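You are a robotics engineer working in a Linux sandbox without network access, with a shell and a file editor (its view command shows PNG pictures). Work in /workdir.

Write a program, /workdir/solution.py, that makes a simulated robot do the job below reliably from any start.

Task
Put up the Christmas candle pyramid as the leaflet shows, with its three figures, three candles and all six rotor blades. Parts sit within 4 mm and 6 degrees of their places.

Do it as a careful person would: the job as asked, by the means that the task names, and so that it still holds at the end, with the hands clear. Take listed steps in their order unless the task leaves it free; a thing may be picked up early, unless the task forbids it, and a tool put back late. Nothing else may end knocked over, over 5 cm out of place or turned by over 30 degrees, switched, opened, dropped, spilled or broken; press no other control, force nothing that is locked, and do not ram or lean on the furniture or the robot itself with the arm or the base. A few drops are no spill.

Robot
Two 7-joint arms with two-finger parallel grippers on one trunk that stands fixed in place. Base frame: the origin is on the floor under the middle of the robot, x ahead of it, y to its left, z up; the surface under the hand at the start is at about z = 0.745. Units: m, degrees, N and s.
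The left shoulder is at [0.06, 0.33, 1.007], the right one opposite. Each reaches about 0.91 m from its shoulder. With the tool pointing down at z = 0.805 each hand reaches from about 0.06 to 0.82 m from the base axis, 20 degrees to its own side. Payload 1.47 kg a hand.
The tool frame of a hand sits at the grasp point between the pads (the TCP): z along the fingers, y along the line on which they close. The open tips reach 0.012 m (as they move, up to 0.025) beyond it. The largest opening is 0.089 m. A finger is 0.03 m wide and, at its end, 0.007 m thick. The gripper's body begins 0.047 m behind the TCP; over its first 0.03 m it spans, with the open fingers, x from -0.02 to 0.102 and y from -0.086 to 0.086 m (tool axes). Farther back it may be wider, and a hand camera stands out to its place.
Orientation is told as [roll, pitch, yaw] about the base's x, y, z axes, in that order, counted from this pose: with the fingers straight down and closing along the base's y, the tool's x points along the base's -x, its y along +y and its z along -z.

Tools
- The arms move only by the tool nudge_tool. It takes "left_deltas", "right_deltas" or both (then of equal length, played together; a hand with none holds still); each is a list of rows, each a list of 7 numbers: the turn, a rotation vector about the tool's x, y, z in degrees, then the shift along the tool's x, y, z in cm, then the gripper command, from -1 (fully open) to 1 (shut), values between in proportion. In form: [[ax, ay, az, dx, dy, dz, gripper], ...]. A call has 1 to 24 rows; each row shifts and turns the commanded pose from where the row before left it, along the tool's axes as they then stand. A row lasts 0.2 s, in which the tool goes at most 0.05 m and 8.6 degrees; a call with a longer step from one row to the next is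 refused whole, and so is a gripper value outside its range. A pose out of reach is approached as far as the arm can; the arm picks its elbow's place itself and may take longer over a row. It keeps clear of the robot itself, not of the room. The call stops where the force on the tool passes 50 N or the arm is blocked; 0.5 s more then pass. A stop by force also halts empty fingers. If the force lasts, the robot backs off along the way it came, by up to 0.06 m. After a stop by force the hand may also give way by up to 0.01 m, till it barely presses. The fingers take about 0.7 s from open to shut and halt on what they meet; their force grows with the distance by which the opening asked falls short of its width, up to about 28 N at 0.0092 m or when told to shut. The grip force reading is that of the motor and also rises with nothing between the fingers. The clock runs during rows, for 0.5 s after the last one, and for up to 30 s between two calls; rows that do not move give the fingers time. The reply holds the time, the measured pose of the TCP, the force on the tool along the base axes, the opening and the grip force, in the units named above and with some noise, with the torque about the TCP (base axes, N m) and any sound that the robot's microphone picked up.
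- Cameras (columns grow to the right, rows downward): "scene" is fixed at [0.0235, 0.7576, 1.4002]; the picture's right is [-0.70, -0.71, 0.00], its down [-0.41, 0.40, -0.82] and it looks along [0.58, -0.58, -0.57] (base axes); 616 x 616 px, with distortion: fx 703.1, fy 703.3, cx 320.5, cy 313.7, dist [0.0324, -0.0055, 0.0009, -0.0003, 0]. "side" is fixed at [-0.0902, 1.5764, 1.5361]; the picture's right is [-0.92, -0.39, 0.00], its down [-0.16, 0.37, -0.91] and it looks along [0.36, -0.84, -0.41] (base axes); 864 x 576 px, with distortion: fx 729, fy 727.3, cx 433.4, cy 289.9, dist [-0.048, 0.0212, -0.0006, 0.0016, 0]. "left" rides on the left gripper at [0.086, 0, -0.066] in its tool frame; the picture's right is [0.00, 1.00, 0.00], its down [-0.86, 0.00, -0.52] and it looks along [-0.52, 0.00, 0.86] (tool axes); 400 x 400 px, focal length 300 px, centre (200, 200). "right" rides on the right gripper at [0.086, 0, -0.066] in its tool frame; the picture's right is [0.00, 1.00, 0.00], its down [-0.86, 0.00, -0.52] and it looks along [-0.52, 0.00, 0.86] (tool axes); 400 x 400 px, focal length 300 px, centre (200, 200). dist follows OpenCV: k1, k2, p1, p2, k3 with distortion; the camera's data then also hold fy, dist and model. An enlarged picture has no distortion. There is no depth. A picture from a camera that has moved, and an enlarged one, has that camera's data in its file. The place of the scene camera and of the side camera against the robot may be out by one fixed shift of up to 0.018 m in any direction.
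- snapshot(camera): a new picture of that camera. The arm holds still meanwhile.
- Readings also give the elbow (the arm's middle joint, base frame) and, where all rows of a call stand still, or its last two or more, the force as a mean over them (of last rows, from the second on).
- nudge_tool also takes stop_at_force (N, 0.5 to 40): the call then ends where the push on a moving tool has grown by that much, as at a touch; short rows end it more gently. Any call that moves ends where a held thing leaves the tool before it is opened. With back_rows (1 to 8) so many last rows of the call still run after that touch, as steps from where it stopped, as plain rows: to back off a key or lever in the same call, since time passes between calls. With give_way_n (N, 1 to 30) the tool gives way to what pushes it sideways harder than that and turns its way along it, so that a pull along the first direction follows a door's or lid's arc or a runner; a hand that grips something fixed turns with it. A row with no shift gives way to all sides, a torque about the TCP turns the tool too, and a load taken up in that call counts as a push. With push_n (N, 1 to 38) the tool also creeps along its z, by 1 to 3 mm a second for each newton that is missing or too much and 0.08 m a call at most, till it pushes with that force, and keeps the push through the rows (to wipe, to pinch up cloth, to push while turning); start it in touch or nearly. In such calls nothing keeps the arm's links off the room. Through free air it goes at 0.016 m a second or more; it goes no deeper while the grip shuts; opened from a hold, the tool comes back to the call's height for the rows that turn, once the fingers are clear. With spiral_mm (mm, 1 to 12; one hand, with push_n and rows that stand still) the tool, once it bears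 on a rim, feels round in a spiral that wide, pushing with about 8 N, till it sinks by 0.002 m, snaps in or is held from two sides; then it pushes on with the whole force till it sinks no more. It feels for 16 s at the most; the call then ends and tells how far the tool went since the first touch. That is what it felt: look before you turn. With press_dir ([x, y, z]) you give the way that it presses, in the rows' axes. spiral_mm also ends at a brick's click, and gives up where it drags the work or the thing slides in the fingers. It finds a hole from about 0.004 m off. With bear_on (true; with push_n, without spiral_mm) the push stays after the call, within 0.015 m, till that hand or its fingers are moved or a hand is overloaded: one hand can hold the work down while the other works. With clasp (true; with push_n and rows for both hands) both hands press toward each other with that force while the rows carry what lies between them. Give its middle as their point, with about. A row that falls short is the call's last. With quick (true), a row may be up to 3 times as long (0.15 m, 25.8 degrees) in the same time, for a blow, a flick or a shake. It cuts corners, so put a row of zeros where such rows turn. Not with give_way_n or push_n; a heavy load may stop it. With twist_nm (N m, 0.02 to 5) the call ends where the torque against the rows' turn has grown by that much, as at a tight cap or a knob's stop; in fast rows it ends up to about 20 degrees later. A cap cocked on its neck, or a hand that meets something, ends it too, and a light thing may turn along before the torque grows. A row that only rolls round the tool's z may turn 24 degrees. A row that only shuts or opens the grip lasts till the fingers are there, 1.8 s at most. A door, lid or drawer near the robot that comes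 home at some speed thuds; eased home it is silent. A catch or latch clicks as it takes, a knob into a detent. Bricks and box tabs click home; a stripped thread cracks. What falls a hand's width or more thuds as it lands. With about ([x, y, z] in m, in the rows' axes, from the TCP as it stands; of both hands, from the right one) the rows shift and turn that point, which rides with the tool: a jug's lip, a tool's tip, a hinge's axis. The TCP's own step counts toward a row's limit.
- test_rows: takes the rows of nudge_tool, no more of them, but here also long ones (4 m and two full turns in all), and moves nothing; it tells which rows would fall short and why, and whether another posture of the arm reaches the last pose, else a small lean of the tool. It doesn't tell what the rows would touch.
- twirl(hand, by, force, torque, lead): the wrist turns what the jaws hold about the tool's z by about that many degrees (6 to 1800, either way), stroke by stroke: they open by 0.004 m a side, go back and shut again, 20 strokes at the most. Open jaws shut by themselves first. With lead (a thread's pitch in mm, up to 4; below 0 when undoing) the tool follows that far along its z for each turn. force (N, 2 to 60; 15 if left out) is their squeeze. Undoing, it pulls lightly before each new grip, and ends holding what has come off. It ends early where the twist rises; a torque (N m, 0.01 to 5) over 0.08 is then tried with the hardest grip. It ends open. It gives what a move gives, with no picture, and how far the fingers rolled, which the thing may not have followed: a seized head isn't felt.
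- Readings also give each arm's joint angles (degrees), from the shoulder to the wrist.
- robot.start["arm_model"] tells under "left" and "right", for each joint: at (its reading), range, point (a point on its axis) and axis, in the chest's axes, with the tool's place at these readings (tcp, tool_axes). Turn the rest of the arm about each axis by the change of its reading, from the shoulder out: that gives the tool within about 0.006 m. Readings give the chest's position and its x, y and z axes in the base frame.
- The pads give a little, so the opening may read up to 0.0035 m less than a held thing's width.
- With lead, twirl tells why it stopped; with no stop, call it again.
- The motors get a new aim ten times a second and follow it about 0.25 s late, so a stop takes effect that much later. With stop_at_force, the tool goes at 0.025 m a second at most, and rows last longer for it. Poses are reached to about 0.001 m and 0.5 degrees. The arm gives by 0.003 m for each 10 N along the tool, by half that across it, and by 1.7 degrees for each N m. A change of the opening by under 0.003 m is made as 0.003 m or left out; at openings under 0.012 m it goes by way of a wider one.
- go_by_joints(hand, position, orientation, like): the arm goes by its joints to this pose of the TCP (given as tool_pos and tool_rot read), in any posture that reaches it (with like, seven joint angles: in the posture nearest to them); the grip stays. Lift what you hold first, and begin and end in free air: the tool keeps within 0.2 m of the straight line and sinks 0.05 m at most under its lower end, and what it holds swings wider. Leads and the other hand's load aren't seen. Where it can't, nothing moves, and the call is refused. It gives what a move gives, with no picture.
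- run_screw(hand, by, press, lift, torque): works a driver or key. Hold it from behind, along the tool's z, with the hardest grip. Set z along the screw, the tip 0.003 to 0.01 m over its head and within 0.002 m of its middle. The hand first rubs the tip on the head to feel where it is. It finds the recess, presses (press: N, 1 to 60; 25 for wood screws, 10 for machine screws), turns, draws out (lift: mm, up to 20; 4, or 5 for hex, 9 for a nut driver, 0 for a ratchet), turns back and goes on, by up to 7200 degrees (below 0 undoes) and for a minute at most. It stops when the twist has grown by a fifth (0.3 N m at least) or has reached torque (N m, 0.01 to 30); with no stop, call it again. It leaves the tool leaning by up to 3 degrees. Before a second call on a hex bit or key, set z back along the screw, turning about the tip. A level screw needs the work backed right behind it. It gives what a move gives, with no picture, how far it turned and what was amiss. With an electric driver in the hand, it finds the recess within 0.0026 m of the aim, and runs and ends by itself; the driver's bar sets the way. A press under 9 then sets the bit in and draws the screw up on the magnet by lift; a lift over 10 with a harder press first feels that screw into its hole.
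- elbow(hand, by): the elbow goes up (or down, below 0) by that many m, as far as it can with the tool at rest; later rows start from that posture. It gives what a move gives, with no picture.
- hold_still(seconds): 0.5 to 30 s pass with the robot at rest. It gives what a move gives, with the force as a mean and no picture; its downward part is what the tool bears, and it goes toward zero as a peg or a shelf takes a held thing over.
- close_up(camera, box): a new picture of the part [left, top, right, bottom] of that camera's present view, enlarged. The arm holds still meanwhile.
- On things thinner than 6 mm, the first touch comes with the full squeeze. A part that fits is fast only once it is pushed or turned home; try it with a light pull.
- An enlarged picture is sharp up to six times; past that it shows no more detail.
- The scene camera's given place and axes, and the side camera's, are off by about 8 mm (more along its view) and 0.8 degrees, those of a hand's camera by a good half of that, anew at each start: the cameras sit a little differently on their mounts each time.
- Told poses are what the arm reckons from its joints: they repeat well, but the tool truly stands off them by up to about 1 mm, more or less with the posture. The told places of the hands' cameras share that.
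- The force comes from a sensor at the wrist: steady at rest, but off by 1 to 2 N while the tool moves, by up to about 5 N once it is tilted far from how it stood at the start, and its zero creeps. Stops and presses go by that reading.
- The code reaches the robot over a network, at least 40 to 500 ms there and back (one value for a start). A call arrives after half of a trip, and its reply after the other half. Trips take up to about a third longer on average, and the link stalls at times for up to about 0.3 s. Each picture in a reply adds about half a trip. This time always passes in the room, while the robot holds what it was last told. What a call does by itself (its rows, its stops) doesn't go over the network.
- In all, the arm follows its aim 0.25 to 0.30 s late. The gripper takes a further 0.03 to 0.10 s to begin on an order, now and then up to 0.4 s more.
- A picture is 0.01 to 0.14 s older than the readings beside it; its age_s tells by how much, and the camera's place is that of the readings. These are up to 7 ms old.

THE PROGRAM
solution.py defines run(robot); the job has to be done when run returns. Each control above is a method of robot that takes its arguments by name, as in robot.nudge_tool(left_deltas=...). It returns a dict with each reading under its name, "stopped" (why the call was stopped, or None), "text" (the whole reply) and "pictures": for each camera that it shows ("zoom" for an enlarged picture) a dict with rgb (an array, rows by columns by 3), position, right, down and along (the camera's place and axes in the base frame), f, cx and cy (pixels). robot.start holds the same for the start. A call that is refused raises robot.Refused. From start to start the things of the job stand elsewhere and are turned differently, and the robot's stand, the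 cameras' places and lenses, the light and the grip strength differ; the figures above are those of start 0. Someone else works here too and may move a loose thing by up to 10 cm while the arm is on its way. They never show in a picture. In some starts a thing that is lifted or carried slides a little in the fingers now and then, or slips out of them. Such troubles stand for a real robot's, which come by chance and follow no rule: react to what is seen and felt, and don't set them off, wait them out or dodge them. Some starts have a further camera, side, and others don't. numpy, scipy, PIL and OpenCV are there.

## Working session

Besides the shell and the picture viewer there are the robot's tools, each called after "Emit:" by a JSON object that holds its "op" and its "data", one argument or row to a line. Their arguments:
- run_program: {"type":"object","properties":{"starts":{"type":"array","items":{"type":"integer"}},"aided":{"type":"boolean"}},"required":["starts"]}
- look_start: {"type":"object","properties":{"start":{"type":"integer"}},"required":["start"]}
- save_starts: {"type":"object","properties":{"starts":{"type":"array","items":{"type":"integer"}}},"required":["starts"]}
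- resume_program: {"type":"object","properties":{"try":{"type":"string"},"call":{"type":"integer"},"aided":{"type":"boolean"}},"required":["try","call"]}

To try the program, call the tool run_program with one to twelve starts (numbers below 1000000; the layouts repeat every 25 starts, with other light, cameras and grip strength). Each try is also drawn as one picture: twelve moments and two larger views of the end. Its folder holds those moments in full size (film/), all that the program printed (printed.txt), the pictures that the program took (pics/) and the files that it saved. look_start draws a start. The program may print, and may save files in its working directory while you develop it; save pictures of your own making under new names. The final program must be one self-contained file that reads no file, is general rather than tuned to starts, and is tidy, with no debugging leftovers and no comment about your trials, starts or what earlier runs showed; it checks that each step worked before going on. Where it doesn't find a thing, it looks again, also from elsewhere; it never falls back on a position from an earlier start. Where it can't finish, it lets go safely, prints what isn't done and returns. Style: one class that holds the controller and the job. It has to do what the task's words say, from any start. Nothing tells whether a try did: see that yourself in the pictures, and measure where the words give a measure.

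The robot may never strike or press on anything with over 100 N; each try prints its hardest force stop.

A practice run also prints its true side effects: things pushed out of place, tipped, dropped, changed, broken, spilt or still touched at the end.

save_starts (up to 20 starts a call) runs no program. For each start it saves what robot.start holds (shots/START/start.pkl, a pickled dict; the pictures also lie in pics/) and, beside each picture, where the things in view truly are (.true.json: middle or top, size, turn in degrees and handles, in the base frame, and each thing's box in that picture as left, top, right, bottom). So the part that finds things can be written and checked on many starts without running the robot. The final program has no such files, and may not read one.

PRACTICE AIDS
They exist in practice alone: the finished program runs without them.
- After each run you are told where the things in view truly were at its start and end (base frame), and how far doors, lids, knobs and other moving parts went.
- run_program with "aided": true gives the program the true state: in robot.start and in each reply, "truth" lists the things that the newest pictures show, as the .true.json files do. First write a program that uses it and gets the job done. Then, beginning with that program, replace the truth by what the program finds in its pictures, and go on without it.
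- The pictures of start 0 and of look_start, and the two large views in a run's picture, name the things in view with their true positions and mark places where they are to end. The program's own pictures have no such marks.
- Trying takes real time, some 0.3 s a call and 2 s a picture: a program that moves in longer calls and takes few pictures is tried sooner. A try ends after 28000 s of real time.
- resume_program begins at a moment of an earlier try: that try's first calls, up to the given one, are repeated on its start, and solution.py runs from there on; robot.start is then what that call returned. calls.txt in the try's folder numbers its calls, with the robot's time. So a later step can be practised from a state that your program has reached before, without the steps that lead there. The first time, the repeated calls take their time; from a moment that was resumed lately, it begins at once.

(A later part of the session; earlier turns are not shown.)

View /workdir/runs/017_start45/film.png

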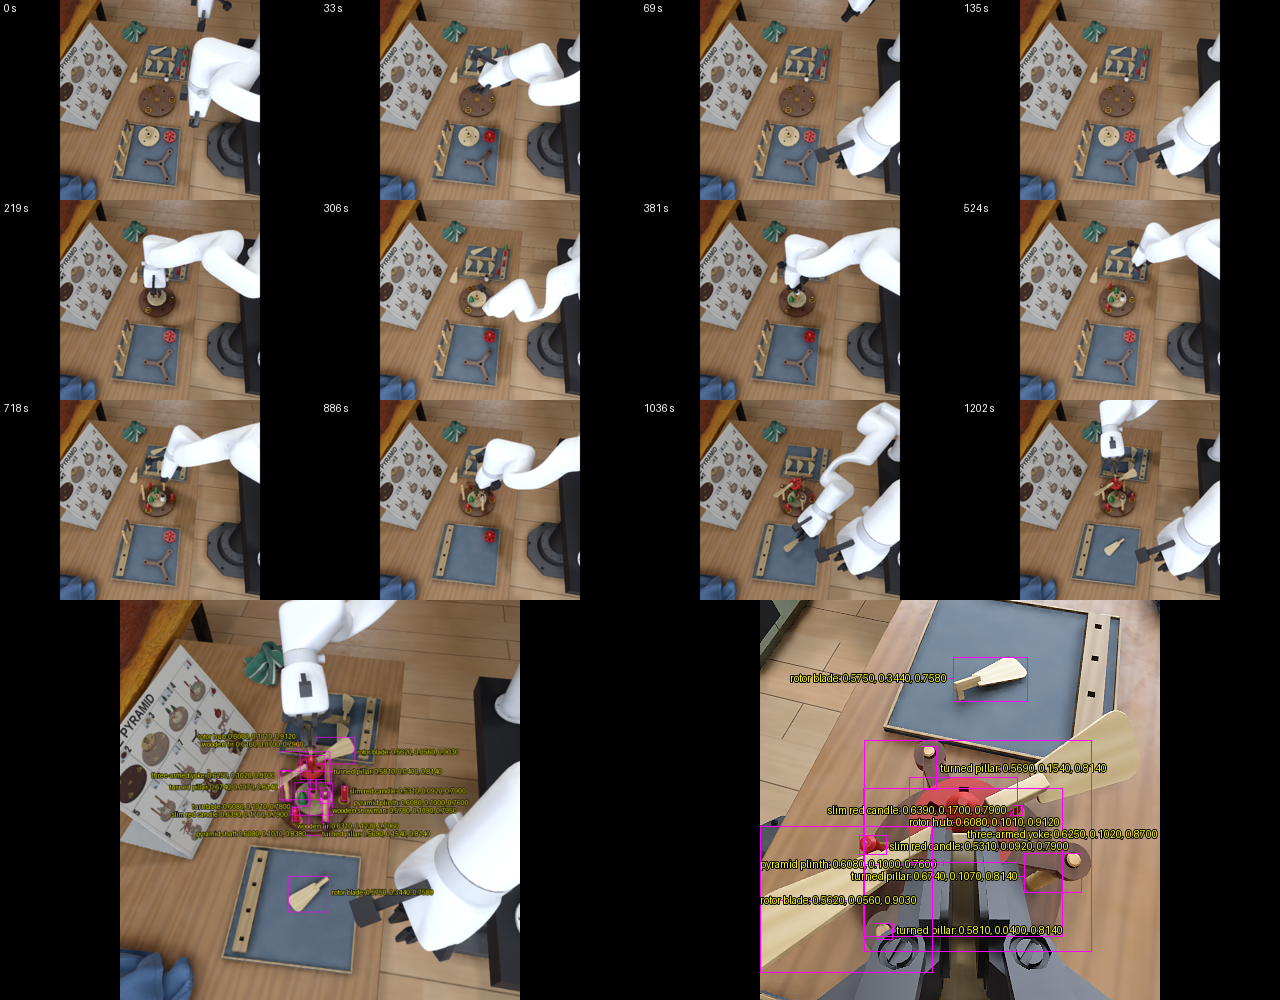

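```bash
cd /workdir && cat > tmp/tv.sh <<'E'
#!/bin/bash
# tv.sh RUN from to [pattern to drop]
awk -v a=$2 -v b=$3 '{n=substr($1,2)+0; if(n>=a&&n<=b) print}' /workdir/runs/$1/trace.txt | grep -v "${4:-zzzz}" | sed -E 's/^\[([0-9]+) [0-9]+s c[0-9]+\] +/\1 /; s/stop nudge_tool stopped in (row [0-9]+) \([a-z]+ hand\): the force on the tool changed by[a-z ]*/touch \1 /; s/ +/ /g' | cut -c1-${W:-170}
E
chmod +x tmp/tv.sh; tmp/tv.sh 017_start45 291 312; tmp/tv.sh 017_start45 362 377;  tmp/tv.sh 017_start45 688 728 touch; echo; tmp/tv.sh 017_start46 120 700 "fit#\|touch\|VERIF\|lifted\|inserted True"
```

```text
296 fit#80 candle p [63] sup 0.92 by [-0.8 0.3 -0. ] [ 0.1 -0.3 -0. ] -> 522.8 -90.8 751.4 0.1 -0.0 6.3
298 fit#81 candle p [63, 64] sup 0.89 by [ 0.2 -0.4 -0.5] [-0.3 -0.1 0.1] -> 523.1 -91.4 750.9 -0.2 -0.1 6.4
303 lifted gap 0.0136 F [-0.2 0.9 0.7]
307 fit#82 candle p [65] sup 0.67 by [-0. -0. -0.4] [ 0.5 0.3 -0. ] -> 542.9 83.8 807.7 18.7 17.5 9.0
307 fit#83 candle p [65] sup 0.76 by [-2.9 2.2 -2.8] [-0.4 -0.9 0.1] -> 540.6 85.5 805.0 17.5 16.5 8.8
307 fit#84 plinth p [65] sup 0.76 by [ 0.2 -0.4 0.2] [-0. -0. -0.2] -> 608.1 100.2 745.2 -0.1 -0.1 65.7
309 fit#85 plinth p [65, 66] sup 0.82 by [-0.3 0.3 -0.1] [ 0. 0. -0.1] -> 607.8 100.5 745.1 -0.1 -0.1 65.6
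311 fit#86 candle p [67] sup 0.54 by [-0. 0.1 -0.2] [-0.2 -0. 0.1] -> 530.6 93.5 782.4 -0.1 -0.1 5.8
311 fit#87 candle p [67] sup 0.60 by [ 2.2 -0.9 3.8] [ 1.1 -0.2 -0.1] -> 532.9 93.1 786.3 1.2 -0.4 5.5
311 fit#88 plinth p [65, 66, 67] sup 0.81 by [-0. 0. 0.] [-0. -0. 0.] -> 607.8 100.5 745.1 -0.1 -0.1 65.6
312 insert az-40 lean14 seat 531.1 93.0 762.9 -0.0 -0.1 5.6 from -0.4 0.3 17.0 -0.1 0.0 0.2 F [-0.5 0.9 0.5]
363 fit#89 candle p [68] sup 0.70 by [-0.1 0.6 0.1] [-0. 0.2 -0.5] -> 518.9 102.0 807.3 -17.7 -17.3 7.8
363 fit#90 candle p [68] sup 0.70 by [-0.1 0.6 0.4] [ 0.1 0.3 -0.5] -> 518.9 102.1 807.6 -17.6 -17.2 7.6
363 fit#91 plinth p [68] sup 0.78 by [-0.1 -0.1 0.3] [0. 0. 0.2] -> 607.7 100.5 745.4 -0.1 -0.1 65.8
365 fit#92 plinth p [68, 69] sup 0.82 by [ 0.2 -0. -0.3] [0. 0. 0.1] -> 607.9 100.4 745.1 -0.1 -0.1 65.9
367 fit#93 candle p [70] sup 0.55 by [-0. 0.4 0.1] [-0.2 0.1 -0.2] -> 532.1 90.8 782.5 -0.1 -0.1 5.9
367 fit#94 candle p [70] sup 0.66 by [ 1.7 -0.9 4. ] [ 0.6 0.9 -0.1] -> 533.4 89.9 786.4 0.8 0.6 6.0
367 fit#95 plinth p [68, 69, 70] sup 0.82 by [-0. -0. 0.1] [-0. -0. 0.] -> 607.9 100.4 745.2 -0.1 -0.1 65.9
368 insert az-39 lean15 seat 531.2 92.5 763.1 0.0 -0.1 5.9 from -0.2 -0.4 16.3 0.3 0.1 0.1 F [-0.4 1.4 0.3]
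371 touch row 7 [[-0.3, 1.4, 0.9]]
374 touch row 20 [[0.6, 1.1, 1.1]]
374 inserted True -0.7 0.1 0.1 0.2 0.0 0.1 F [0.6 1.1 1.1]
377 fit#96 candle p [71] sup 0.92 by [-0.2 -0.2 0.1] [-0.2 -0.2 -0. ] -> 531.2 92.2 763.2 -0.2 -0.3 5.9
377 VERIFIED candle True
377 TAKE pillar 698.6 467.7 751.0 0.1 -0.4 2.1 left cost 0.7 w14 az17 lean15 
688 fit#202 hub p [129] sup 0.72 by [-2.3 -2.5 -0.3] [ 2.2 -2.7 0.3] -> 608.4 99.2 890.0 2.4 -1.5 165.0
688 fit#203 blade p [129] sup 0.64 by [ 0. -0.3 -2.5] [ 2.5 -1.6 0.2] -> 596.2 87.0 904.7 -0.8 0.1 -134.7
688 VERIFIED blade True
688 TAKE blade 632.7 -67.4 765.2 -1.2 2.5 -89.8 right cost 3.9 w9 az91 lean48 
694 fit#204 blade p [130] sup 0.92 by [ 1.6 -0.9 0. ] [ 0.8 0.1 -0.2] -> 634.4 -68.2 765.9 -1.4 3.3 -89.9
696 fit#205 blade p [130, 131] sup 0.84 by [-0.5 -0.3 0.7] [-0.2 -1.4 -0.5] -> 634.4 -68.5 766.4 0.0 3.1 -90.4
701 lifted gap 0.0088 F [-0.5 0. -0.1]
704 fit#206 blade p [132] sup 0.65 by [ 0.5 -0.1 0.2] [-0.2 -0.9 -0.3] -> 581.1 37.5 949.9 -1.6 -1.9 -75.4
704 fit#207 blade p [132] sup 0.72 by [-0.3 -0.4 0.6] [-1.6 -1.2 -1.7] -> 581.5 37.3 949.2 -1.8 -3.3 -76.9
704 fit#208 hub p [132] sup 0.23 by [ 1.4 -0.6 0.2] [-0.7 -0.5 -2.7] -> 610.0 98.3 890.2 2.2 2.2 102.4
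704 fit#209 hub p [132] sup 0.19 by [ 1. -1.1 -0.2] [ 1. -1.8 -0. ] -> 610.1 98.5 889.8 0.8 0.6 125.1
704 fit#210 hub p [132] sup 0.24 by [ 1. -0.8 0.2] [-0.1 -1.8 3.1] -> 610.1 98.4 890.2 1.8 0.9 148.1
704 fit#211 hub p [132] sup 0.70 by [ 0.7 -1.4 1.1] [ 2.5 -3.4 0. ] -> 610.5 98.8 891.0 -0.9 1.1 165.1
704 fit#212 hub p [132] sup 0.28 by [ 1.6 -1.2 -0.1] [ 1.4 -0.5 -1.7] -> 610.2 98.5 889.9 0.4 -1.6 -176.6
704 fit#213 hub p [132] sup 0.20 by [ 1. -0.7 -0. ] [-0.4 -1.7 -2. ] -> 610.1 98.3 890.0 1.9 -1.3 -157.0
704 fit#214 hub p [132] sup 0.24 by [ 1.1 -0.8 -0.6] [-0.5 -2.7 -1.9] -> 610.6 98.2 889.4 2.2 -1.3 -136.9
706 fit#215 hub p [132, 133] sup 0.76 by [ 0.2 0.5 -1.7] [-0.5 1.1 -0.2] -> 610.3 99.1 889.3 -0.2 0.2 164.9
708 fit#216 blade p [134] sup 0.65 by [-0.2 -0.2 0.8] [-0.4 -0.7 -0.9] -> 614.3 81.5 920.8 0.1 -0.4 -75.8
708 fit#217 blade p [134] sup 0.77 by [ 0.1 -0.7 9.7] [-8.4 -3. -0.9] -> 614.8 80.1 923.2 0.4 -8.7 -75.8
708 fit#218 hub p [132, 133, 134] sup 0.76 by [-0.1 0.1 -0.2] [0. 0.1 0. ] -> 610.2 99.2 889.1 -0.2 0.2 164.9
709 insert az106 lean54 seat 614.7 81.8 903.1 0.2 0.1 -75.1 from 0.3 -0.3 14.6 -0.0 0.2 -0.2 F [-0.4 0.4 0. ]
712 touch row 5 [[-0.4, 0.2, 1.7]]
714 touch row 6 [[-0.2, 0.0, 1.6]]
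717 touch row 6 [[-0.2, 0.0, 2.0]]
720 touch row 6 [[-0.6, 0.2, 1.9]]
723 touch row 5 [[-0.4, -0.1, 1.8]]
726 touch row 5 [[-0.3, 0.4, 1.5]]
728 inserted False 0.2 -0.2 26.7 0.2 -0.1 -0.2 F [-0.3 0.3 -0.1]
728 SETBACK in place : the blade did not go in
728 PUTDOWN blade
728 SETBACK in put_down : there is no place for the blade
728 ENOUGH
728 end

141 insert az54 lean16 seat 678.8 190.8 766.2 -0.1 -0.1 103.9 from 0.0 -0.3 11.8 0.1 -0.1 -0.0 F [-0.5 -0.4 0.9]
144 touch row 9 [[-0.5, -0.1, 0.6]]
147 touch row 8 [[0.1, 0.5, 1.3]]
150 touch row 8 [[-0.7, -0.1, 0.8]]
153 touch row 8 [[0.4, 0.6, 1.7]]
156 touch row 5 [[-0.9, -0.2, 1.1]]
159 touch row 13 [[-0.5, -0.1, 1.6]]
162 TAKE snowman 497.3 -62.9 752.2 0.7 -0.9 -0.1 left cost 0.9 w18 az-118 lean14 
178 SETBACK in take : the fingers did not close on the snowman
178 TAKE snowman 497.7 -63.6 751.8 -0.1 0.1 -0.1 left cost 1.2 w18 az-132 lean0 
190 SETBACK in take : the fingers did not close on the snowman
190 TAKE fir 496.3 -227.7 751.8 1.1 -0.6 -0.1 left cost 1.2 w23 az-72 lean14 
213 insert az-69 lean15 seat 663.8 137.8 764.9 0.3 0.1 -0.7 from -0.2 -0.5 11.9 -0.3 0.1 0.1 F [-0.6 -0.2 0.6]
216 touch row 13 [[-0.1, -0.4, 1.2]]
219 LOOK AGAIN fir
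235 TAKE snowman 498.5 -64.2 751.4 -0.9 -0.8 -0.1 left cost 1.4 w18 az-131 lean15 
259 insert az-29 lean13 seat 624.9 177.5 765.9 0.2 0.2 104.7 from 0.2 0.2 11.2 0.3 -0.3 0.1 F [-0.4 -0.3 0.3]
261 touch row 16 [[-0.3, -0.5, 1.2]]
264 LOOK AGAIN snowman
279 TAKE candle 497.8 -188.1 751.8 -1.6 -2.0 -0.0 left cost 0.8 w14 az-57 lean17 
302 insert az-38 lean13 seat 700.7 106.2 762.5 0.2 0.2 20.4 from 0.6 0.5 17.7 0.1 -0.1 -0.1 F [ 0.3 -0.5 0.2]
305 touch row 8 [[0.1, -0.7, 1.0]]
307 touch row 7 [[0.1, -0.7, 0.8]]
309 touch row 9 [[0.1, -0.6, 0.9]]
313 touch row 12 [[-0.3, -0.6, 0.3]]
318 TAKE candle 453.5 -81.6 745.7 -0.0 -0.4 -61.3 left cost 0.8 w14 az57 lean15 
342 insert az65 lean15 seat 579.2 160.5 762.4 0.2 0.0 -53.8 from -0.4 -0.1 16.8 -0.2 -0.0 0.1 F [-0.3 -0.6 0.5]
344 touch row 18 [[-0.1, -0.4, 1.2]]
347 TAKE candle 511.3 11.9 745.7 1.2 -0.6 -124.0 left cost 0.8 w14 az-134 lean15 
371 insert az-94 lean12 seat 687.8 238.2 762.7 -0.1 -0.1 -84.2 from 0.2 -0.1 16.8 -0.1 -0.2 0.1 F [ 0.2 -0.6 0.6]
373 touch row 5 [[0.1, -0.6, 1.0]]
376 touch row 5 [[0.3, -0.6, 1.1]]
379 touch row 5 [[0.3, -0.8, 0.9]]
382 touch row 5 [[0.3, -0.9, 0.9]]
385 touch row 5 [[0.2, -0.9, 1.1]]
388 touch row 5 [[0.2, -0.8, 1.2]]
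390 inserted False 1.1 -0.2 28.5 -0.1 -0.2 0.1 F [ 0.3 -0.6 0.4]
390 SETBACK in place : the candle did not go in
397 insert az-84 lean15 seat 687.9 238.5 762.8 -0.2 -0.1 -69.3 from 0.3 -0.5 16.8 -0.2 0.2 -0.0 F [ 0.2 -0.6 0.3]
399 touch row 20 [[-0.1, 0.3, 0.5]]
402 TAKE pillar 702.1 456.4 750.4 -0.0 -0.5 0.1 left cost 0.7 w14 az15 lean15 
424 insert az19 lean16 seat 629.5 108.1 751.6 -0.2 0.2 5.8 from -0.8 -0.6 14.2 -0.2 0.2 -0.3 F [ 0.2 -0.7 0.8]
427 touch row 9 [[-0.1, -0.1, 1.0]]
429 touch row 6 [[0.0, -0.7, 0.8]]
435 TAKE pillar 701.9 517.1 750.4 0.1 -0.4 0.2 left cost 0.7 w14 az15 lean15 
457 insert az19 lean14 seat 617.9 221.9 750.9 -0.1 0.2 5.9 from -0.7 -1.0 13.4 -0.3 0.2 -0.0 F [ 0. -0.6 0.8]
460 touch row 10 [[-0.1, -0.8, 1.1]]
462 touch row 7 [[-0.2, -0.4, 1.0]]
464 touch row 9 [[0.7, -0.3, 1.0]]
471 TAKE pillar 701.7 395.9 750.5 -0.1 -0.2 0.1 left cost 0.7 w14 az-0 lean15 
494 insert az4 lean15 seat 722.0 174.7 750.7 -0.0 0.2 5.7 from 0.2 0.2 13.5 -0.2 -0.0 0.1 F [ 0.2 -0.6 0.9]
497 touch row 10 [[0.1, -0.6, 0.9]]
502 TAKE shaft 701.8 335.1 749.0 -0.1 -0.1 0.1 left cost 0.7 w10 az-0 lean15 
523 insert az-2 lean15 seat 656.5 168.5 777.1 -0.2 -0.0 0.1 from 0.2 -0.2 23.9 -0.1 -0.1 -0.1 F [ 0.2 -0.6 1. ]
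530 TAKE yoke 539.0 473.3 750.2 -0.9 0.1 -119.8 left cost 2.4 w16 az-65 lean4 
551 insert az-59 lean5 seat 656.7 168.3 866.5 0.1 -0.1 -114.3 from -0.6 -0.5 37.2 0.1 0.1 0.0 F [ 0.6 -0.4 0.7]
554 touch row 17 [[0.6, -0.5, 1.2]]
557 TAKE hub 513.5 345.2 750.6 -0.4 1.4 -148.9 left cost 0.9 w16 az-117 lean14 
578 insert az-96 lean15 seat 657.0 168.3 888.3 0.1 0.0 -120.0 from -0.4 -0.1 15.1 -0.1 -0.0 0.2 F [ 0.9 -0.4 0.4]
581 touch row 16 [[0.6, -0.5, 1.4]]
584 TAKE blade 653.9 -175.8 760.4 -36.3 6.1 -114.5 right cost 4.6 w9 az94 lean61 
607 insert az59 lean46 seat 645.9 152.2 902.6 -0.1 0.2 -120.0 from -0.3 -0.5 15.3 -0.2 0.1 0.2 F [0.4 0.2 0.6]
609 touch row 18 [[0.3, 0.3, 1.8]]
612 TAKE blade 726.8 -193.1 760.4 -34.6 8.3 -108.9 right cost 6.5 w9 az91 lean70 
637 insert az4 lean58 seat 636.0 165.6 902.4 -4.5 3.1 -179.2 from -0.0 0.5 14.8 0.1 0.2 0.1 F [0.4 0.5 0.7]
640 touch row 18 [[0.2, 0.6, 2.0]]
643 TAKE blade 793.0 14.0 757.3 -28.1 3.9 -136.4 right cost 6.8 w13 az40 lean29 STOP 547.1 84.6 758.4 -32.0 10.0 180.0
657 PUTDOWN blade
657 SETBACK in move : the right arm found no free way
657 PUTDOWN blade
657 SETBACK in move : the right arm found no free way
657 PUTDOWN blade
657 SETBACK in move : the right arm found no free way
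657 PUTDOWN blade
657 SETBACK in move : the right arm found no free way
657 PUTDOWN blade
657 SETBACK in move : the right arm found no free way
657 ENOUGH
657 end
```

```bash
cd /workdir && python3 tmp/show.py 017_start45 3 1.1 206 216 217 82 83 86 && tmp/tv.sh 017_start25 105 290 "VERIF\|ENTER\|detect\|fit#.* turntable" | cut -c1-150
```

```text
106 fit#5 plinth p [25, 26] sup 0.90 by [-0. 0.3 0.3] [-0.1 0.1 -0.1] -> 704.5 131.9 746.0 -0.1 0.2 30.2
110 fit#8 plinth p [25, 26, 27] sup 0.88 by [-0.1 -0. -0.2] [-0.1 -0. 0. ] -> 704.4 131.8 745.8 -0.2 0.2 30.2
111 insert az-92 lean15 seat 704.4 131.9 763.8 -0.0 0.3 75.2 from -0.1 0.4 12.7 0.2 0.2 0.1 F [ 0.4 0. -0.9]
113 touch row 15 [[-0.1, 0.2, 0.0]]
113 inserted True 0.1 -0.4 0.1 0.2 0.2 0.1 F [-0.1 0.2 0. ]
116 TAKE fir 472.9 -199.6 770.4 -141.2 62.3 35.4 left cost 4.5 w23 az-7 lean66 
124 fit#10 fir p [29] sup 0.79 by [ 0. -0.8 -0.7] [-0.1 -1.1 -0.3] -> 472.7 -200.5 770.3 -142.7 61.5 33.8
126 fit#11 fir p [29, 30] sup 0.72 by [-0. -0.3 -1.9] [-0. 0. -0.3] -> 472.7 -201.0 768.4 -142.7 61.5 33.4
131 lifted gap 0.0232 F [ 0.7 0.2 -1.5]
137 fit#12 fir p [31] sup 0.69 by [-0.1 0.2 0.3] [-1. 0.9 0.5] -> 715.6 150.0 806.5 -9.5 22.5 -87.1
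137 fit#13 fir p [31] sup 0.69 by [-0.4 0.8 0.6] [-0.9 1.1 0.5] -> 715.3 150.7 806.8 -9.6 22.6 -87.2
142 fit#22 fir p [33] sup 0.67 by [-0.5 0.7 -0.9] [-1.3 0.8 -0.4] -> 708.9 163.3 779.8 0.2 -0.6 -85.5
142 fit#23 fir p [33] sup 0.68 by [-0.9 1.6 -0.9] [-1.7 0.7 -0.5] -> 708.6 163.9 779.9 0.3 -1.0 -85.6
143 insert az-65 lean44 camlow seat 709.0 163.5 765.9 0.0 -0.0 -85.0 from -0.8 -0.1 11.8 0.0 0.3 0.2 F [ 0.3 0.5 -1.2]
146 touch row 14 [[0.6, 0.5, -0.7]]
146 inserted True -0.2 1.1 -1.0 -0.0 0.2 0.1 F [ 0.6 0.5 -0.7]
149 fit#25 fir p [34] sup 0.71 by [0.7 0.2 0.2] [-0. 0.9 -0.1] -> 709.3 163.7 766.1 -0.9 0.0 -85.1
149 TAKE fir 438.3 -132.4 759.9 101.2 74.0 -81.3 left cost 3.8 w23 az-2 lean63 
156 fit#26 fir p [35] sup 0.68 by [ 0.3 -1. -0.2] [-0.1 -3. 0.2] -> 438.5 -133.3 761.3 111.4 73.2 -71.3
158 fit#27 fir p [35, 36] sup 0.65 by [-0. -0. -1.8] [-0.1 0.1 0.1] -> 438.5 -133.3 759.4 111.0 73.2 -71.6
163 lifted gap 0.0232 F [ 0.3 0.6 -1.5]
168 fit#28 fir p [37] sup 0.73 by [-0.1 -0.8 0.9] [-0.8 -0.7 -1.1] -> 739.6 100.6 807.2 6.9 22.9 -24.8
168 fit#29 fir p [37] sup 0.75 by [-0.3 -0.7 1.1] [-1.1 -0.6 -1.2] -> 739.4 100.6 807.4 6.6 22.9 -25.1
169 stop nudge_tool stopped in row 5 (left hand): the held thing left the tool; the comman [[0.3, 0.1, -0.8]]
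169 LOSE fir
169 SETBACK in check_load : the fir slipped out of the fingers
169 SEARCH ['fir'] 1
179 racks []
179 TAKE snowman 467.8 -5.2 758.2 -118.8 87.3 63.2 left cost 2.9 w18 az2 lean31 camlow 
183 fit#37 snowman p [41] sup 0.78 by [-2.2 -1.2 0.5] [ 0.2 -1.7 0. ] -> 465.6 -6.3 759.7 -141.1 86.1 41.0
185 fit#38 snowman p [41, 42] sup 0.68 by [ 0.8 0.1 -1.3] [ 0.1 -2.1 -0.4] -> 466.3 -6.4 759.4 -154.3 84.3 27.4
190 lifted gap 0.0196 F [ 0.5 0.4 -0.7]
192 REFUSED go_by_joints it found no way there; nothing moved
192 SETBACK in swing : the left arm could not take its way
193 REFUSED go_by_joints it found no way there; nothing moved
193 SETBACK in swing : the left arm could not take its way
194 REFUSED go_by_joints it found no way there; nothing moved
194 SETBACK in swing : the left arm could not take its way
194 PUTDOWN snowman
197 touch row 10 [[0.1, 0.2, -0.3]]
199 TAKE snowman 466.2 -6.7 759.5 -155.5 84.3 26.1 left cost 5.7 w18 az2 lean65 
205 fit#39 snowman p [43] sup 0.74 by [ 1. -0.9 1.5] [-0.1 1.1 0.5] -> 467.3 -7.4 760.4 -151.1 85.3 31.0
207 fit#40 snowman p [43, 44] sup 0.58 by [-0.3 0.1 -1.1] [-0. 0. 0.6] -> 467.0 -7.1 759.3 -151.4 85.3 31.4
212 lifted gap 0.0204 F [ 0.6 0.5 -1.5]
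218 fit#41 snowman p [45] sup 0.70 by [-1. -0.3 -0.6] [ 0.1 0.9 -1.7] -> 738.4 101.3 807.1 -1.3 25.7 -43.4
218 fit#42 snowman p [45] sup 0.71 by [-0.1 -1.2 -2.1] [ 1.4 2.7 -2.1] -> 738.7 101.1 806.1 -1.5 27.9 -44.0
222 fit#51 snowman p [47] sup 0.56 by [-0.6 -0.1 -0.6] [ 1.4 1.3 -0.9] -> 727.3 111.6 780.8 0.3 1.1 -40.0
222 fit#52 snowman p [47] sup 0.52 by [-0.8 -0.1 -0.6] [ 1.5 1.6 -1.1] -> 727.0 111.8 780.8 0.2 1.5 -40.1
223 insert az-38 lean32 camlow seat 727.6 111.0 766.2 0.0 0.1 -40.6 from -0.2 -0.3 12.5 -0.3 -0.0 -0.3 F [ 0.4 0.3 -0.7]
226 touch row 9 [[0.0, 1.0, -0.7]]
228 touch row 7 [[0.2, 0.9, -1.0]]
230 inserted True -0.1 0.8 -0.1 -0.2 -0.1 -0.3 F [-0.9 0.9 2.5]
233 fit#54 snowman p [48] sup 0.44 by [-1.2 1.6 1.2] [-2.8 -2.5 -0. ] -> 727.6 111.2 767.4 -0.5 -3.7 -40.6
233 LOOK AGAIN fir
245 fit#55 fir p [49, 50] sup 0.71 by [ 0.6 -0. -1.1] [-0.9 -0.8 -0.2] -> 785.1 89.3 765.8 -179.2 71.9 134.0
245 SETBACK in fetch : no grip suits the fir
245 LOOK AGAIN fir
258 fit#56 fir p [51, 52] sup 0.72 by [-0.3 0. -0.1] [-0. 0. 0.1] -> 784.8 89.3 765.6 -179.2 71.9 134.1
258 SETBACK in fetch : no grip suits the fir
258 LOOK AGAIN fir
271 fit#57 fir p [53, 54] sup 0.72 by [ 0. -0. 0.4] [ 0.1 0.1 -0. ] -> 784.8 89.3 766.1 -179.3 71.8 134.1
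271 SETBACK in fetch : no grip suits the fir
271 LOOK AGAIN fir
284 fit#58 fir p [55, 56] sup 0.71 by [0.3 0.1 0.1] [ 0. 0. -0.] -> 785.2 89.4 766.2 -179.2 71.8 134.1
284 SETBACK in fetch : no grip suits the fir
284 ENOUGH
284 end
```

View /workdir/tmp/a.png

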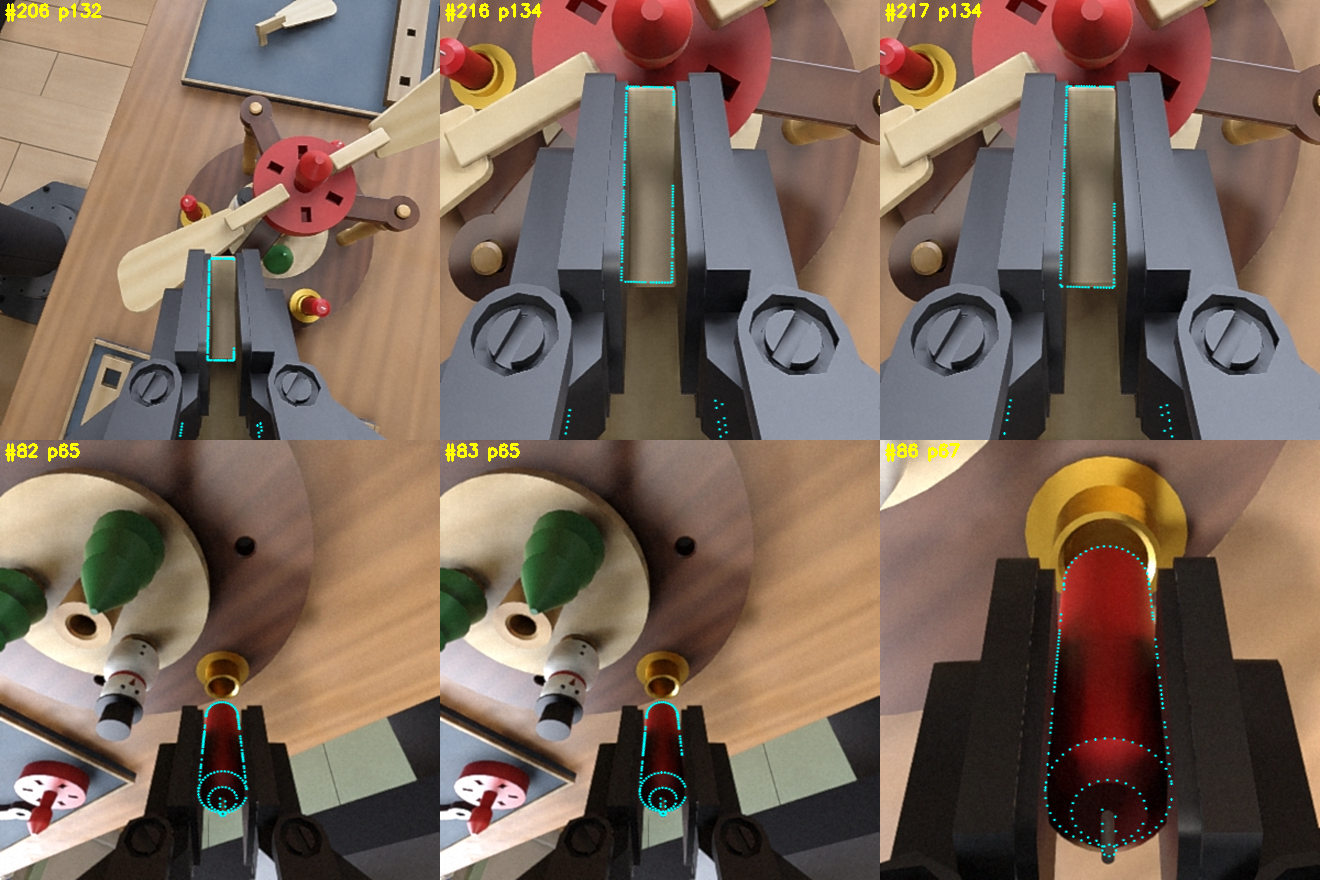

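```bash
cd /workdir && tmp/tv.sh 017_start27 105 540 "VERIF\|ENTER\|detect\|fit#.* turntable.*sup 0.[0-5]\|touch" | cut -c1-150
```

```text
110 fit#0 turntable p [25] sup 0.77 by [ 0.7 0. -0.5] [-0.8 0. -0.3] -> 603.6 248.8 750.6 0.3 -0.2 -67.8
112 fit#1 turntable p [25, 26] sup 0.78 by [ 0.2 0.5 -0.4] [-0.1 0.2 0.3] -> 603.8 249.3 750.2 0.1 -0.2 -67.5
117 lifted gap 0.0213 F [ 0.5 0.2 -0.6]
121 fit#2 turntable p [27] sup 0.82 by [-0.3 0.3 0.2] [ 0.3 0.3 -0.1] -> 641.7 72.9 833.6 -22.0 -11.6 -72.6
121 fit#3 turntable p [27] sup 0.82 by [-0.3 0.3 0.2] [ 0.3 0.2 -0.1] -> 641.7 72.9 833.6 -22.0 -11.6 -72.6
121 fit#4 plinth p [27] sup 0.82 by [0.5 0.5 0. ] [-0. -0. 0.2] -> 688.4 55.6 744.1 0.0 -0.0 -179.9
123 fit#5 plinth p [27, 28] sup 0.82 by [ 0.1 -0.4 -0.6] [ 0. -0. 0.1] -> 688.4 55.2 743.5 0.0 -0.0 -179.8
125 fit#6 turntable p [29] sup 0.85 by [-0.7 0.2 -0.1] [ 0.3 0.3 -0.2] -> 688.3 55.2 776.9 0.0 -0.1 -90.2
125 fit#7 turntable p [29] sup 0.85 by [-0.7 0.2 -0.2] [ 0.3 0.3 -0.2] -> 688.3 55.2 776.8 0.1 -0.1 -90.2
125 fit#8 plinth p [27, 28, 29] sup 0.81 by [ 0. 0. -0.] [ 0. -0. -0.1] -> 688.5 55.2 743.5 0.0 0.0 -179.9
126 insert az29 lean30 seat 688.5 55.2 761.5 0.0 -0.0 -89.9 from 0.2 -0.4 13.0 0.0 -0.1 -0.2 F [ 0.4 0.1 -0.5]
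128 touch row 16 [[0.6, 0.3, 0.3]]
128 inserted True 0.2 0.3 0.5 0.0 -0.1 -0.2 F [0.6 0.3 0.3]
131 fit#9 turntable p [30] sup 0.83 by [ 0.2 -0.2 0.8] [-0.1 0. -0.6] -> 688.7 55.0 762.4 -0.0 -0.1 -90.5
131 TAKE fir 496.4 -397.4 760.6 -107.4 70.7 -123.1 right cost 4.3 w23 az163 lean21 camlow 
135 fit#10 fir p [31] sup 0.64 by [-0.1 -0.7 -0.3] [-0.5 -1.6 0.5] -> 496.1 -398.3 759.4 -102.5 71.1 -118.0
137 fit#11 fir p [31, 32] sup 0.64 by [-0.7 0.6 -1.8] [0.5 1.2 0.2] -> 495.5 -397.8 758.2 -106.3 71.0 -121.4
142 lifted gap 0.024 F [ 0. -0.1 0. ]
147 fit#12 fir p [33] sup 0.74 by [0.6 0.8 0. ] [ 0.6 -0.8 -0.3] -> 645.1 1.9 804.0 -8.9 23.0 72.0
147 fit#13 fir p [33] sup 0.74 by [ 0.6 0.9 -0.2] [ 0.4 -0.9 -0.4] -> 645.2 1.9 803.9 -9.1 23.2 71.8
147 fit#17 turntable p [33] sup 0.73 by [0.5 1. 1.3] [ 0.1 -0.1 -0.4] -> 689.0 56.3 762.9 0.1 0.1 -90.9
149 fit#21 turntable p [33, 34] sup 0.81 by [-0.1 -0.1 -0.2] [ 0.2 -0.1 0.2] -> 688.9 56.3 762.7 0.2 0.3 -90.8
151 fit#22 fir p [35] sup 0.71 by [0.2 0.7 0.7] [ 0.4 -0.9 -0.1] -> 689.1 24.1 780.7 -0.5 -0.5 74.6
151 fit#23 fir p [35] sup 0.78 by [0.3 0.2 2.2] [ 0.8 -0.5 -0.3] -> 688.9 23.7 782.2 0.0 -0.7 74.5
151 fit#24 turntable p [33, 34, 35] sup 0.75 by [-0.1 -0.1 0.2] [ 0. -0. 0.1] -> 688.8 56.2 762.9 0.2 0.3 -90.6
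152 insert az93 lean75 seat 688.4 24.2 765.7 -0.1 -0.4 74.4 from -0.2 -0.4 12.0 0.2 -0.1 -0.2 F [0.3 0.1 0.3]
154 touch row 15 [[0.5, 0.1, 1.3]]
154 inserted True 0.4 -0.4 -1.0 0.1 -0.1 -0.2 F [0.5 0.1 1.3]
157 fit#25 fir p [36] sup 0.82 by [0.6 0.2 1.3] [-0.4 0.2 -0.1] -> 688.9 24.2 767.1 0.0 0.1 74.3
157 TAKE snowman 465.8 -65.0 758.5 -103.0 57.1 -8.6 right cost 3.2 w18 az-88 lean37 camlow 
163 fit#26 snowman p [37] sup 0.83 by [0.3 1.4 0.1] [2.7 0.1 0. ] -> 466.1 -63.7 757.3 -98.1 57.5 -4.5
165 fit#27 snowman p [37, 38] sup 0.73 by [0.1 0.2 0.2] [-0.8 0.1 -0. ] -> 466.2 -63.5 757.9 -99.5 57.6 -5.7
170 lifted gap 0.02 F [ 0. -0.2 0.4]
177 fit#28 snowman p [39] sup 0.81 by [-0.9 -0.2 0.1] [ 0.5 -1.1 0.6] -> 608.1 92.2 809.2 0.9 -1.3 -0.2
177 fit#29 snowman p [39] sup 0.81 by [-1.3 -0.4 1.5] [ 0.7 -1.2 0.7] -> 607.7 92.2 810.6 1.1 -1.5 -0.1
177 fit#33 turntable p [39] sup 0.71 by [-0.4 -0.5 0.1] [-0.3 -0.1 1.3] -> 688.4 55.6 763.0 0.3 0.0 -89.3
179 fit#37 turntable p [39, 40] sup 0.79 by [ 0.6 -0.9 -0.8] [-0. 0. -0.4] -> 689.0 54.8 762.3 0.2 -0.0 -89.8
181 fit#38 snowman p [41] sup 0.66 by [-0.9 0.6 0.5] [ 0.9 -1.2 1.4] -> 661.8 71.5 780.4 0.7 -0.2 -13.9
181 fit#39 snowman p [41] sup 0.70 by [-1.2 0.5 2.4] [ 1. -1.7 1.4] -> 661.7 71.5 782.2 0.9 -0.6 -13.9
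181 fit#40 turntable p [39, 40, 41] sup 0.69 by [ 0.3 0.5 -0.8] [-0.1 -0.1 0.2] -> 689.3 55.2 761.5 0.3 -0.1 -89.6
182 insert az16 lean59 seat 661.4 71.1 764.3 -0.0 -0.4 -14.6 from 0.4 0.3 11.9 0.3 0.1 0.2 F [ 0.6 -0.2 -0.2]
185 touch row 12 [[0.7, 0.1, 0.7]]
187 touch row 8 [[0.5, -0.1, 0.8]]
189 touch row 8 [[1.4, -0.4, 0.8]]
193 touch row 12 [[1.3, -0.2, 0.9]]
195 touch row 7 [[1.0, 0.1, 0.8]]
197 touch row 8 [[0.9, -0.3, 0.7]]
201 touch row 12 [[0.8, -0.1, 0.9]]
203 touch row 7 [[0.4, -0.2, 0.9]]
205 touch row 8 [[0.6, -0.2, 0.8]]
209 touch row 6 [[0.7, 0.0, -0.2]]
212 touch row 12 [[1.5, -0.4, 0.6]]
214 touch row 7 [[1.1, -0.4, 1.0]]
216 touch row 8 [[1.4, -0.1, 0.7]]
220 touch row 5 [[1.1, -0.2, -0.1]]
222 inserted False 1.1 -0.6 22.6 0.0 -0.0 0.2 F [ 0.9 -0.1 -0.1]
222 SETBACK in place : the snowman did not go in
224 fit#41 snowman p [42] sup 0.74 by [-0.7 -0.3 -0.1] [-0.2 0.4 0.2] -> 607.6 90.5 806.9 -1.6 1.0 -0.7
224 fit#42 snowman p [42] sup 0.77 by [-1.2 -0.6 1.4] [-0.2 0.5 0.2] -> 607.1 90.3 808.5 -1.6 1.0 -0.7
224 fit#46 turntable p [42] sup 0.69 by [-0.2 -0.3 1.4] [-0.1 0. 2.4] -> 689.1 54.9 762.9 0.3 -0.2 -87.2
226 fit#50 turntable p [42, 43] sup 0.81 by [ 0. -0.2 -0.3] [ 0. -0.1 0.5] -> 689.1 54.7 762.6 0.5 -0.2 -86.8
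228 fit#51 snowman p [44] sup 0.65 by [-1. -0.1 0.2] [0.3 0.8 0.4] -> 661.2 69.7 781.0 0.4 -0.1 -11.8
228 fit#52 snowman p [44] sup 0.77 by [-1.3 -0.2 1.7] [0.4 0.5 0.5] -> 661.0 69.7 782.6 0.7 -0.4 -11.7
228 fit#53 turntable p [42, 43, 44] sup 0.81 by [ 0.2 0.2 -0.2] [0. 0.1 0.4] -> 689.3 54.9 762.4 0.3 -0.1 -86.4
229 insert az20 lean61 seat 660.6 69.1 765.2 -0.1 -0.4 -11.4 from 0.4 -0.4 11.4 0.2 0.1 0.1 F [ 1.1 -0.1 -0.1]
232 touch row 6 [[1.0, 0.2, -0.1]]
235 touch row 12 [[0.8, -0.2, 1.0]]
237 touch row 8 [[1.2, -0.2, 0.7]]
239 touch row 8 [[1.1, 0.1, 0.9]]
243 touch row 5 [[0.2, 0.3, 0.2]]
246 touch row 11 [[1.2, -0.3, 0.9]]
248 touch row 6 [[1.2, -0.3, 1.0]]
250 touch row 8 [[1.4, 0.0, 0.8]]
254 touch row 12 [[1.2, 0.2, 1.0]]
256 touch row 8 [[1.3, -0.2, 0.9]]
258 touch row 8 [[1.1, 0.1, 0.8]]
262 touch row 10 [[0.9, 0.2, 0.8]]
264 touch row 6 [[0.7, 0.1, 1.2]]
266 touch row 8 [[0.8, -0.2, 1.1]]
270 touch row 11 [[1.3, 0.1, 1.3]]
272 touch row 6 [[1.6, -0.6, 1.2]]
274 touch row 8 [[1.6, -0.3, 1.4]]
278 touch row 11 [[1.0, -0.1, 1.2]]
280 touch row 8 [[0.3, 0.7, 0.8]]
282 touch row 8 [[0.4, 0.0, 1.4]]
286 touch row 10 [[1.2, 0.0, 1.1]]
288 touch row 7 [[0.8, 0.2, 1.3]]
290 touch row 8 [[0.9, 0.0, 1.3]]
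294 touch row 11 [[1.3, -0.1, 1.4]]
296 touch row 8 [[1.6, -0.2, 1.0]]
298 touch row 9 [[1.5, 0.1, 1.6]]
301 inserted False -1.3 -0.3 22.8 0.0 -0.1 -0.1 F [1. 0.1 0.5]
301 SETBACK in place : the snowman did not go in
303 fit#54 snowman p [45] sup 0.70 by [ 0.8 0.5 -0.3] [-0.5 2.9 0.2] -> 613.3 99.9 807.7 -1.1 2.3 -11.4
303 fit#55 snowman p [45] sup 0.77 by [ 1.2 0.7 -1.6] [-0.6 3.6 0.3] -> 613.4 100.1 806.4 -1.3 2.9 -11.3
303 fit#59 turntable p [45] sup 0.71 by [-0.5 0.7 0.7] [-0.1 0. 1.1] -> 688.8 55.5 763.1 0.3 -0.3 -85.2
305 fit#63 turntable p [45, 46] sup 0.80 by [ 0.4 -0.6 -0.7] [ 0.2 -0. 0.4] -> 689.2 55.0 762.5 0.3 -0.1 -84.9
307 fit#64 snowman p [47] sup 0.60 by [ 0.8 0.5 -0.1] [-0.6 2.7 0.2] -> 663.1 68.6 780.2 0.0 -0.7 -9.8
307 fit#65 snowman p [47] sup 0.71 by [ 1.3 0.6 -0.2] [-0.5 2. 0.2] -> 664.0 68.9 780.1 0.3 -1.4 -9.9
307 fit#66 turntable p [45, 46, 47] sup 0.73 by [ 0.2 0.3 -0.4] [ 0. -0. 0.5] -> 689.5 55.3 762.1 0.3 -0.1 -84.4
308 insert az22 lean63 seat 660.3 68.5 764.9 0.0 -0.3 -9.4 from 2.4 1.4 11.6 0.0 0.0 0.2 F [ 1. -0.1 0.8]
311 touch row 11 [[1.0, 0.1, 1.0]]
313 touch row 8 [[1.0, -0.2, 1.1]]
315 touch row 9 [[0.9, -0.1, 1.4]]
319 touch row 10 [[1.1, -0.1, 1.3]]
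321 touch row 7 [[1.0, -0.2, 1.4]]
323 touch row 9 [[1.4, 0.1, 1.3]]
327 touch row 10 [[1.2, -0.1, 1.1]]
329 touch row 7 [[1.4, -0.5, 1.0]]
331 touch row 9 [[1.1, -0.3, 1.2]]
335 touch row 10 [[1.6, -0.3, 1.4]]
337 touch row 7 [[1.7, -0.4, 1.5]]
339 touch row 9 [[1.0, -0.4, 1.5]]
343 touch row 11 [[0.9, 0.0, 1.3]]
345 touch row 7 [[0.9, -0.1, 1.3]]
347 touch row 9 [[1.4, -0.1, 1.3]]
351 touch row 11 [[1.0, 0.1, 1.2]]
353 touch row 9 [[1.3, -0.3, 1.2]]
355 touch row 9 [[1.5, -0.2, 1.3]]
359 touch row 10 [[1.1, -0.1, 1.2]]
361 touch row 7 [[1.1, -0.4, 1.5]]
363 touch row 9 [[1.4, -0.3, 1.3]]
367 touch row 10 [[0.8, 0.1, 1.2]]
369 touch row 8 [[0.6, -0.2, 1.2]]
371 touch row 9 [[0.6, -0.1, 1.1]]
375 touch row 11 [[1.7, -0.3, 1.1]]
377 touch row 7 [[2.3, -0.6, 1.2]]
379 touch row 8 [[1.5, -0.3, 1.6]]
383 touch row 10 [[-1.0, 0.0, 1.0]]
385 touch row 7 [[-1.0, 0.7, 1.1]]
387 touch row 9 [[-1.3, 0.7, 1.4]]
391 touch row 9 [[0.3, 0.2, 0.9]]
393 touch row 7 [[0.4, 0.2, 1.0]]
395 touch row 10 [[-0.1, 0.3, 1.3]]
399 touch row 10 [[1.5, -0.4, 1.2]]
401 touch row 7 [[1.2, -0.2, 1.4]]
403 touch row 9 [[1.7, -0.9, 1.6]]
407 touch row 6 [[0.4, 0.1, 0.7]]
410 touch row 11 [[0.8, 0.0, 1.0]]
412 touch row 7 [[0.9, -0.1, 0.8]]
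414 touch row 9 [[0.8, -0.1, 1.3]]
417 inserted False 0.1 2.6 23.8 -0.0 0.0 0.1 F [ 0.9 -0.2 0. ]
417 SETBACK in place : the snowman did not go in
417 PUTDOWN snowman
419 stop go_by_joints stopped (right hand): the held thing left the tool; the commanded pose [[0.1, 0.4, 0.1]]
419 LOSE snowman
419 SETBACK in check_load : the snowman slipped out of the fingers
419 SEARCH ['snowman'] 1
433 racks []
448 appraise [('snowman', 0.0, 376, 95, 766, 8)]
448 SEARCH ['snowman'] 0
509 racks []
509 TAKE fir 443.6 -267.6 755.0 98.7 74.6 -90.4 left cost 4.2 w23 az-9 lean62 
517 fit#67 fir p [68] sup 0.74 by [0.1 1.6 1.3] [-0.4 -2.8 2.4] -> 443.8 -264.7 757.7 108.7 73.9 -78.3
519 fit#68 fir p [68, 69] sup 0.70 by [-0.1 0.3 1.3] [-0. 0.1 0.3] -> 443.8 -264.3 759.0 108.5 73.8 -78.3
524 lifted gap 0.0227 F [-0.1 1.5 0.8]
525 REFUSED go_by_joints it found no way there; nothing moved
525 SETBACK in swing : the left arm could not take its way
526 REFUSED go_by_joints it found no way there; nothing moved
526 SETBACK in swing : the left arm could not take its way
527 REFUSED go_by_joints it found no way there; nothing moved
527 SETBACK in swing : the left arm could not take its way
527 PUTDOWN fir
532 TAKE snowman 451.6 -191.5 759.0 -115.8 72.6 -27.5 left cost 7.5 w23 az-59 lean27 camlow STOP 603.8 299.5 763.6 180.0 86.0 90.0
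534 REFUSED go_by_joints it found no way there; nothing moved
534 SETBACK in swing : the left arm could not take its way
534 ENOUGH
534 end
```

```bash
cd /workdir && python3 tmp/show.py 017_start27 3 1.1 27 28 38 40 64 66 && ls runs/017_start27/film
```

```text
00_0s.png
01_23s.png
02_45s.png
03_112s.png
04_166s.png
05_209s.png
06_260s.png
07_323s.png
08_400s.png
09_548s.png
10_675s.png
11_791s.png
```

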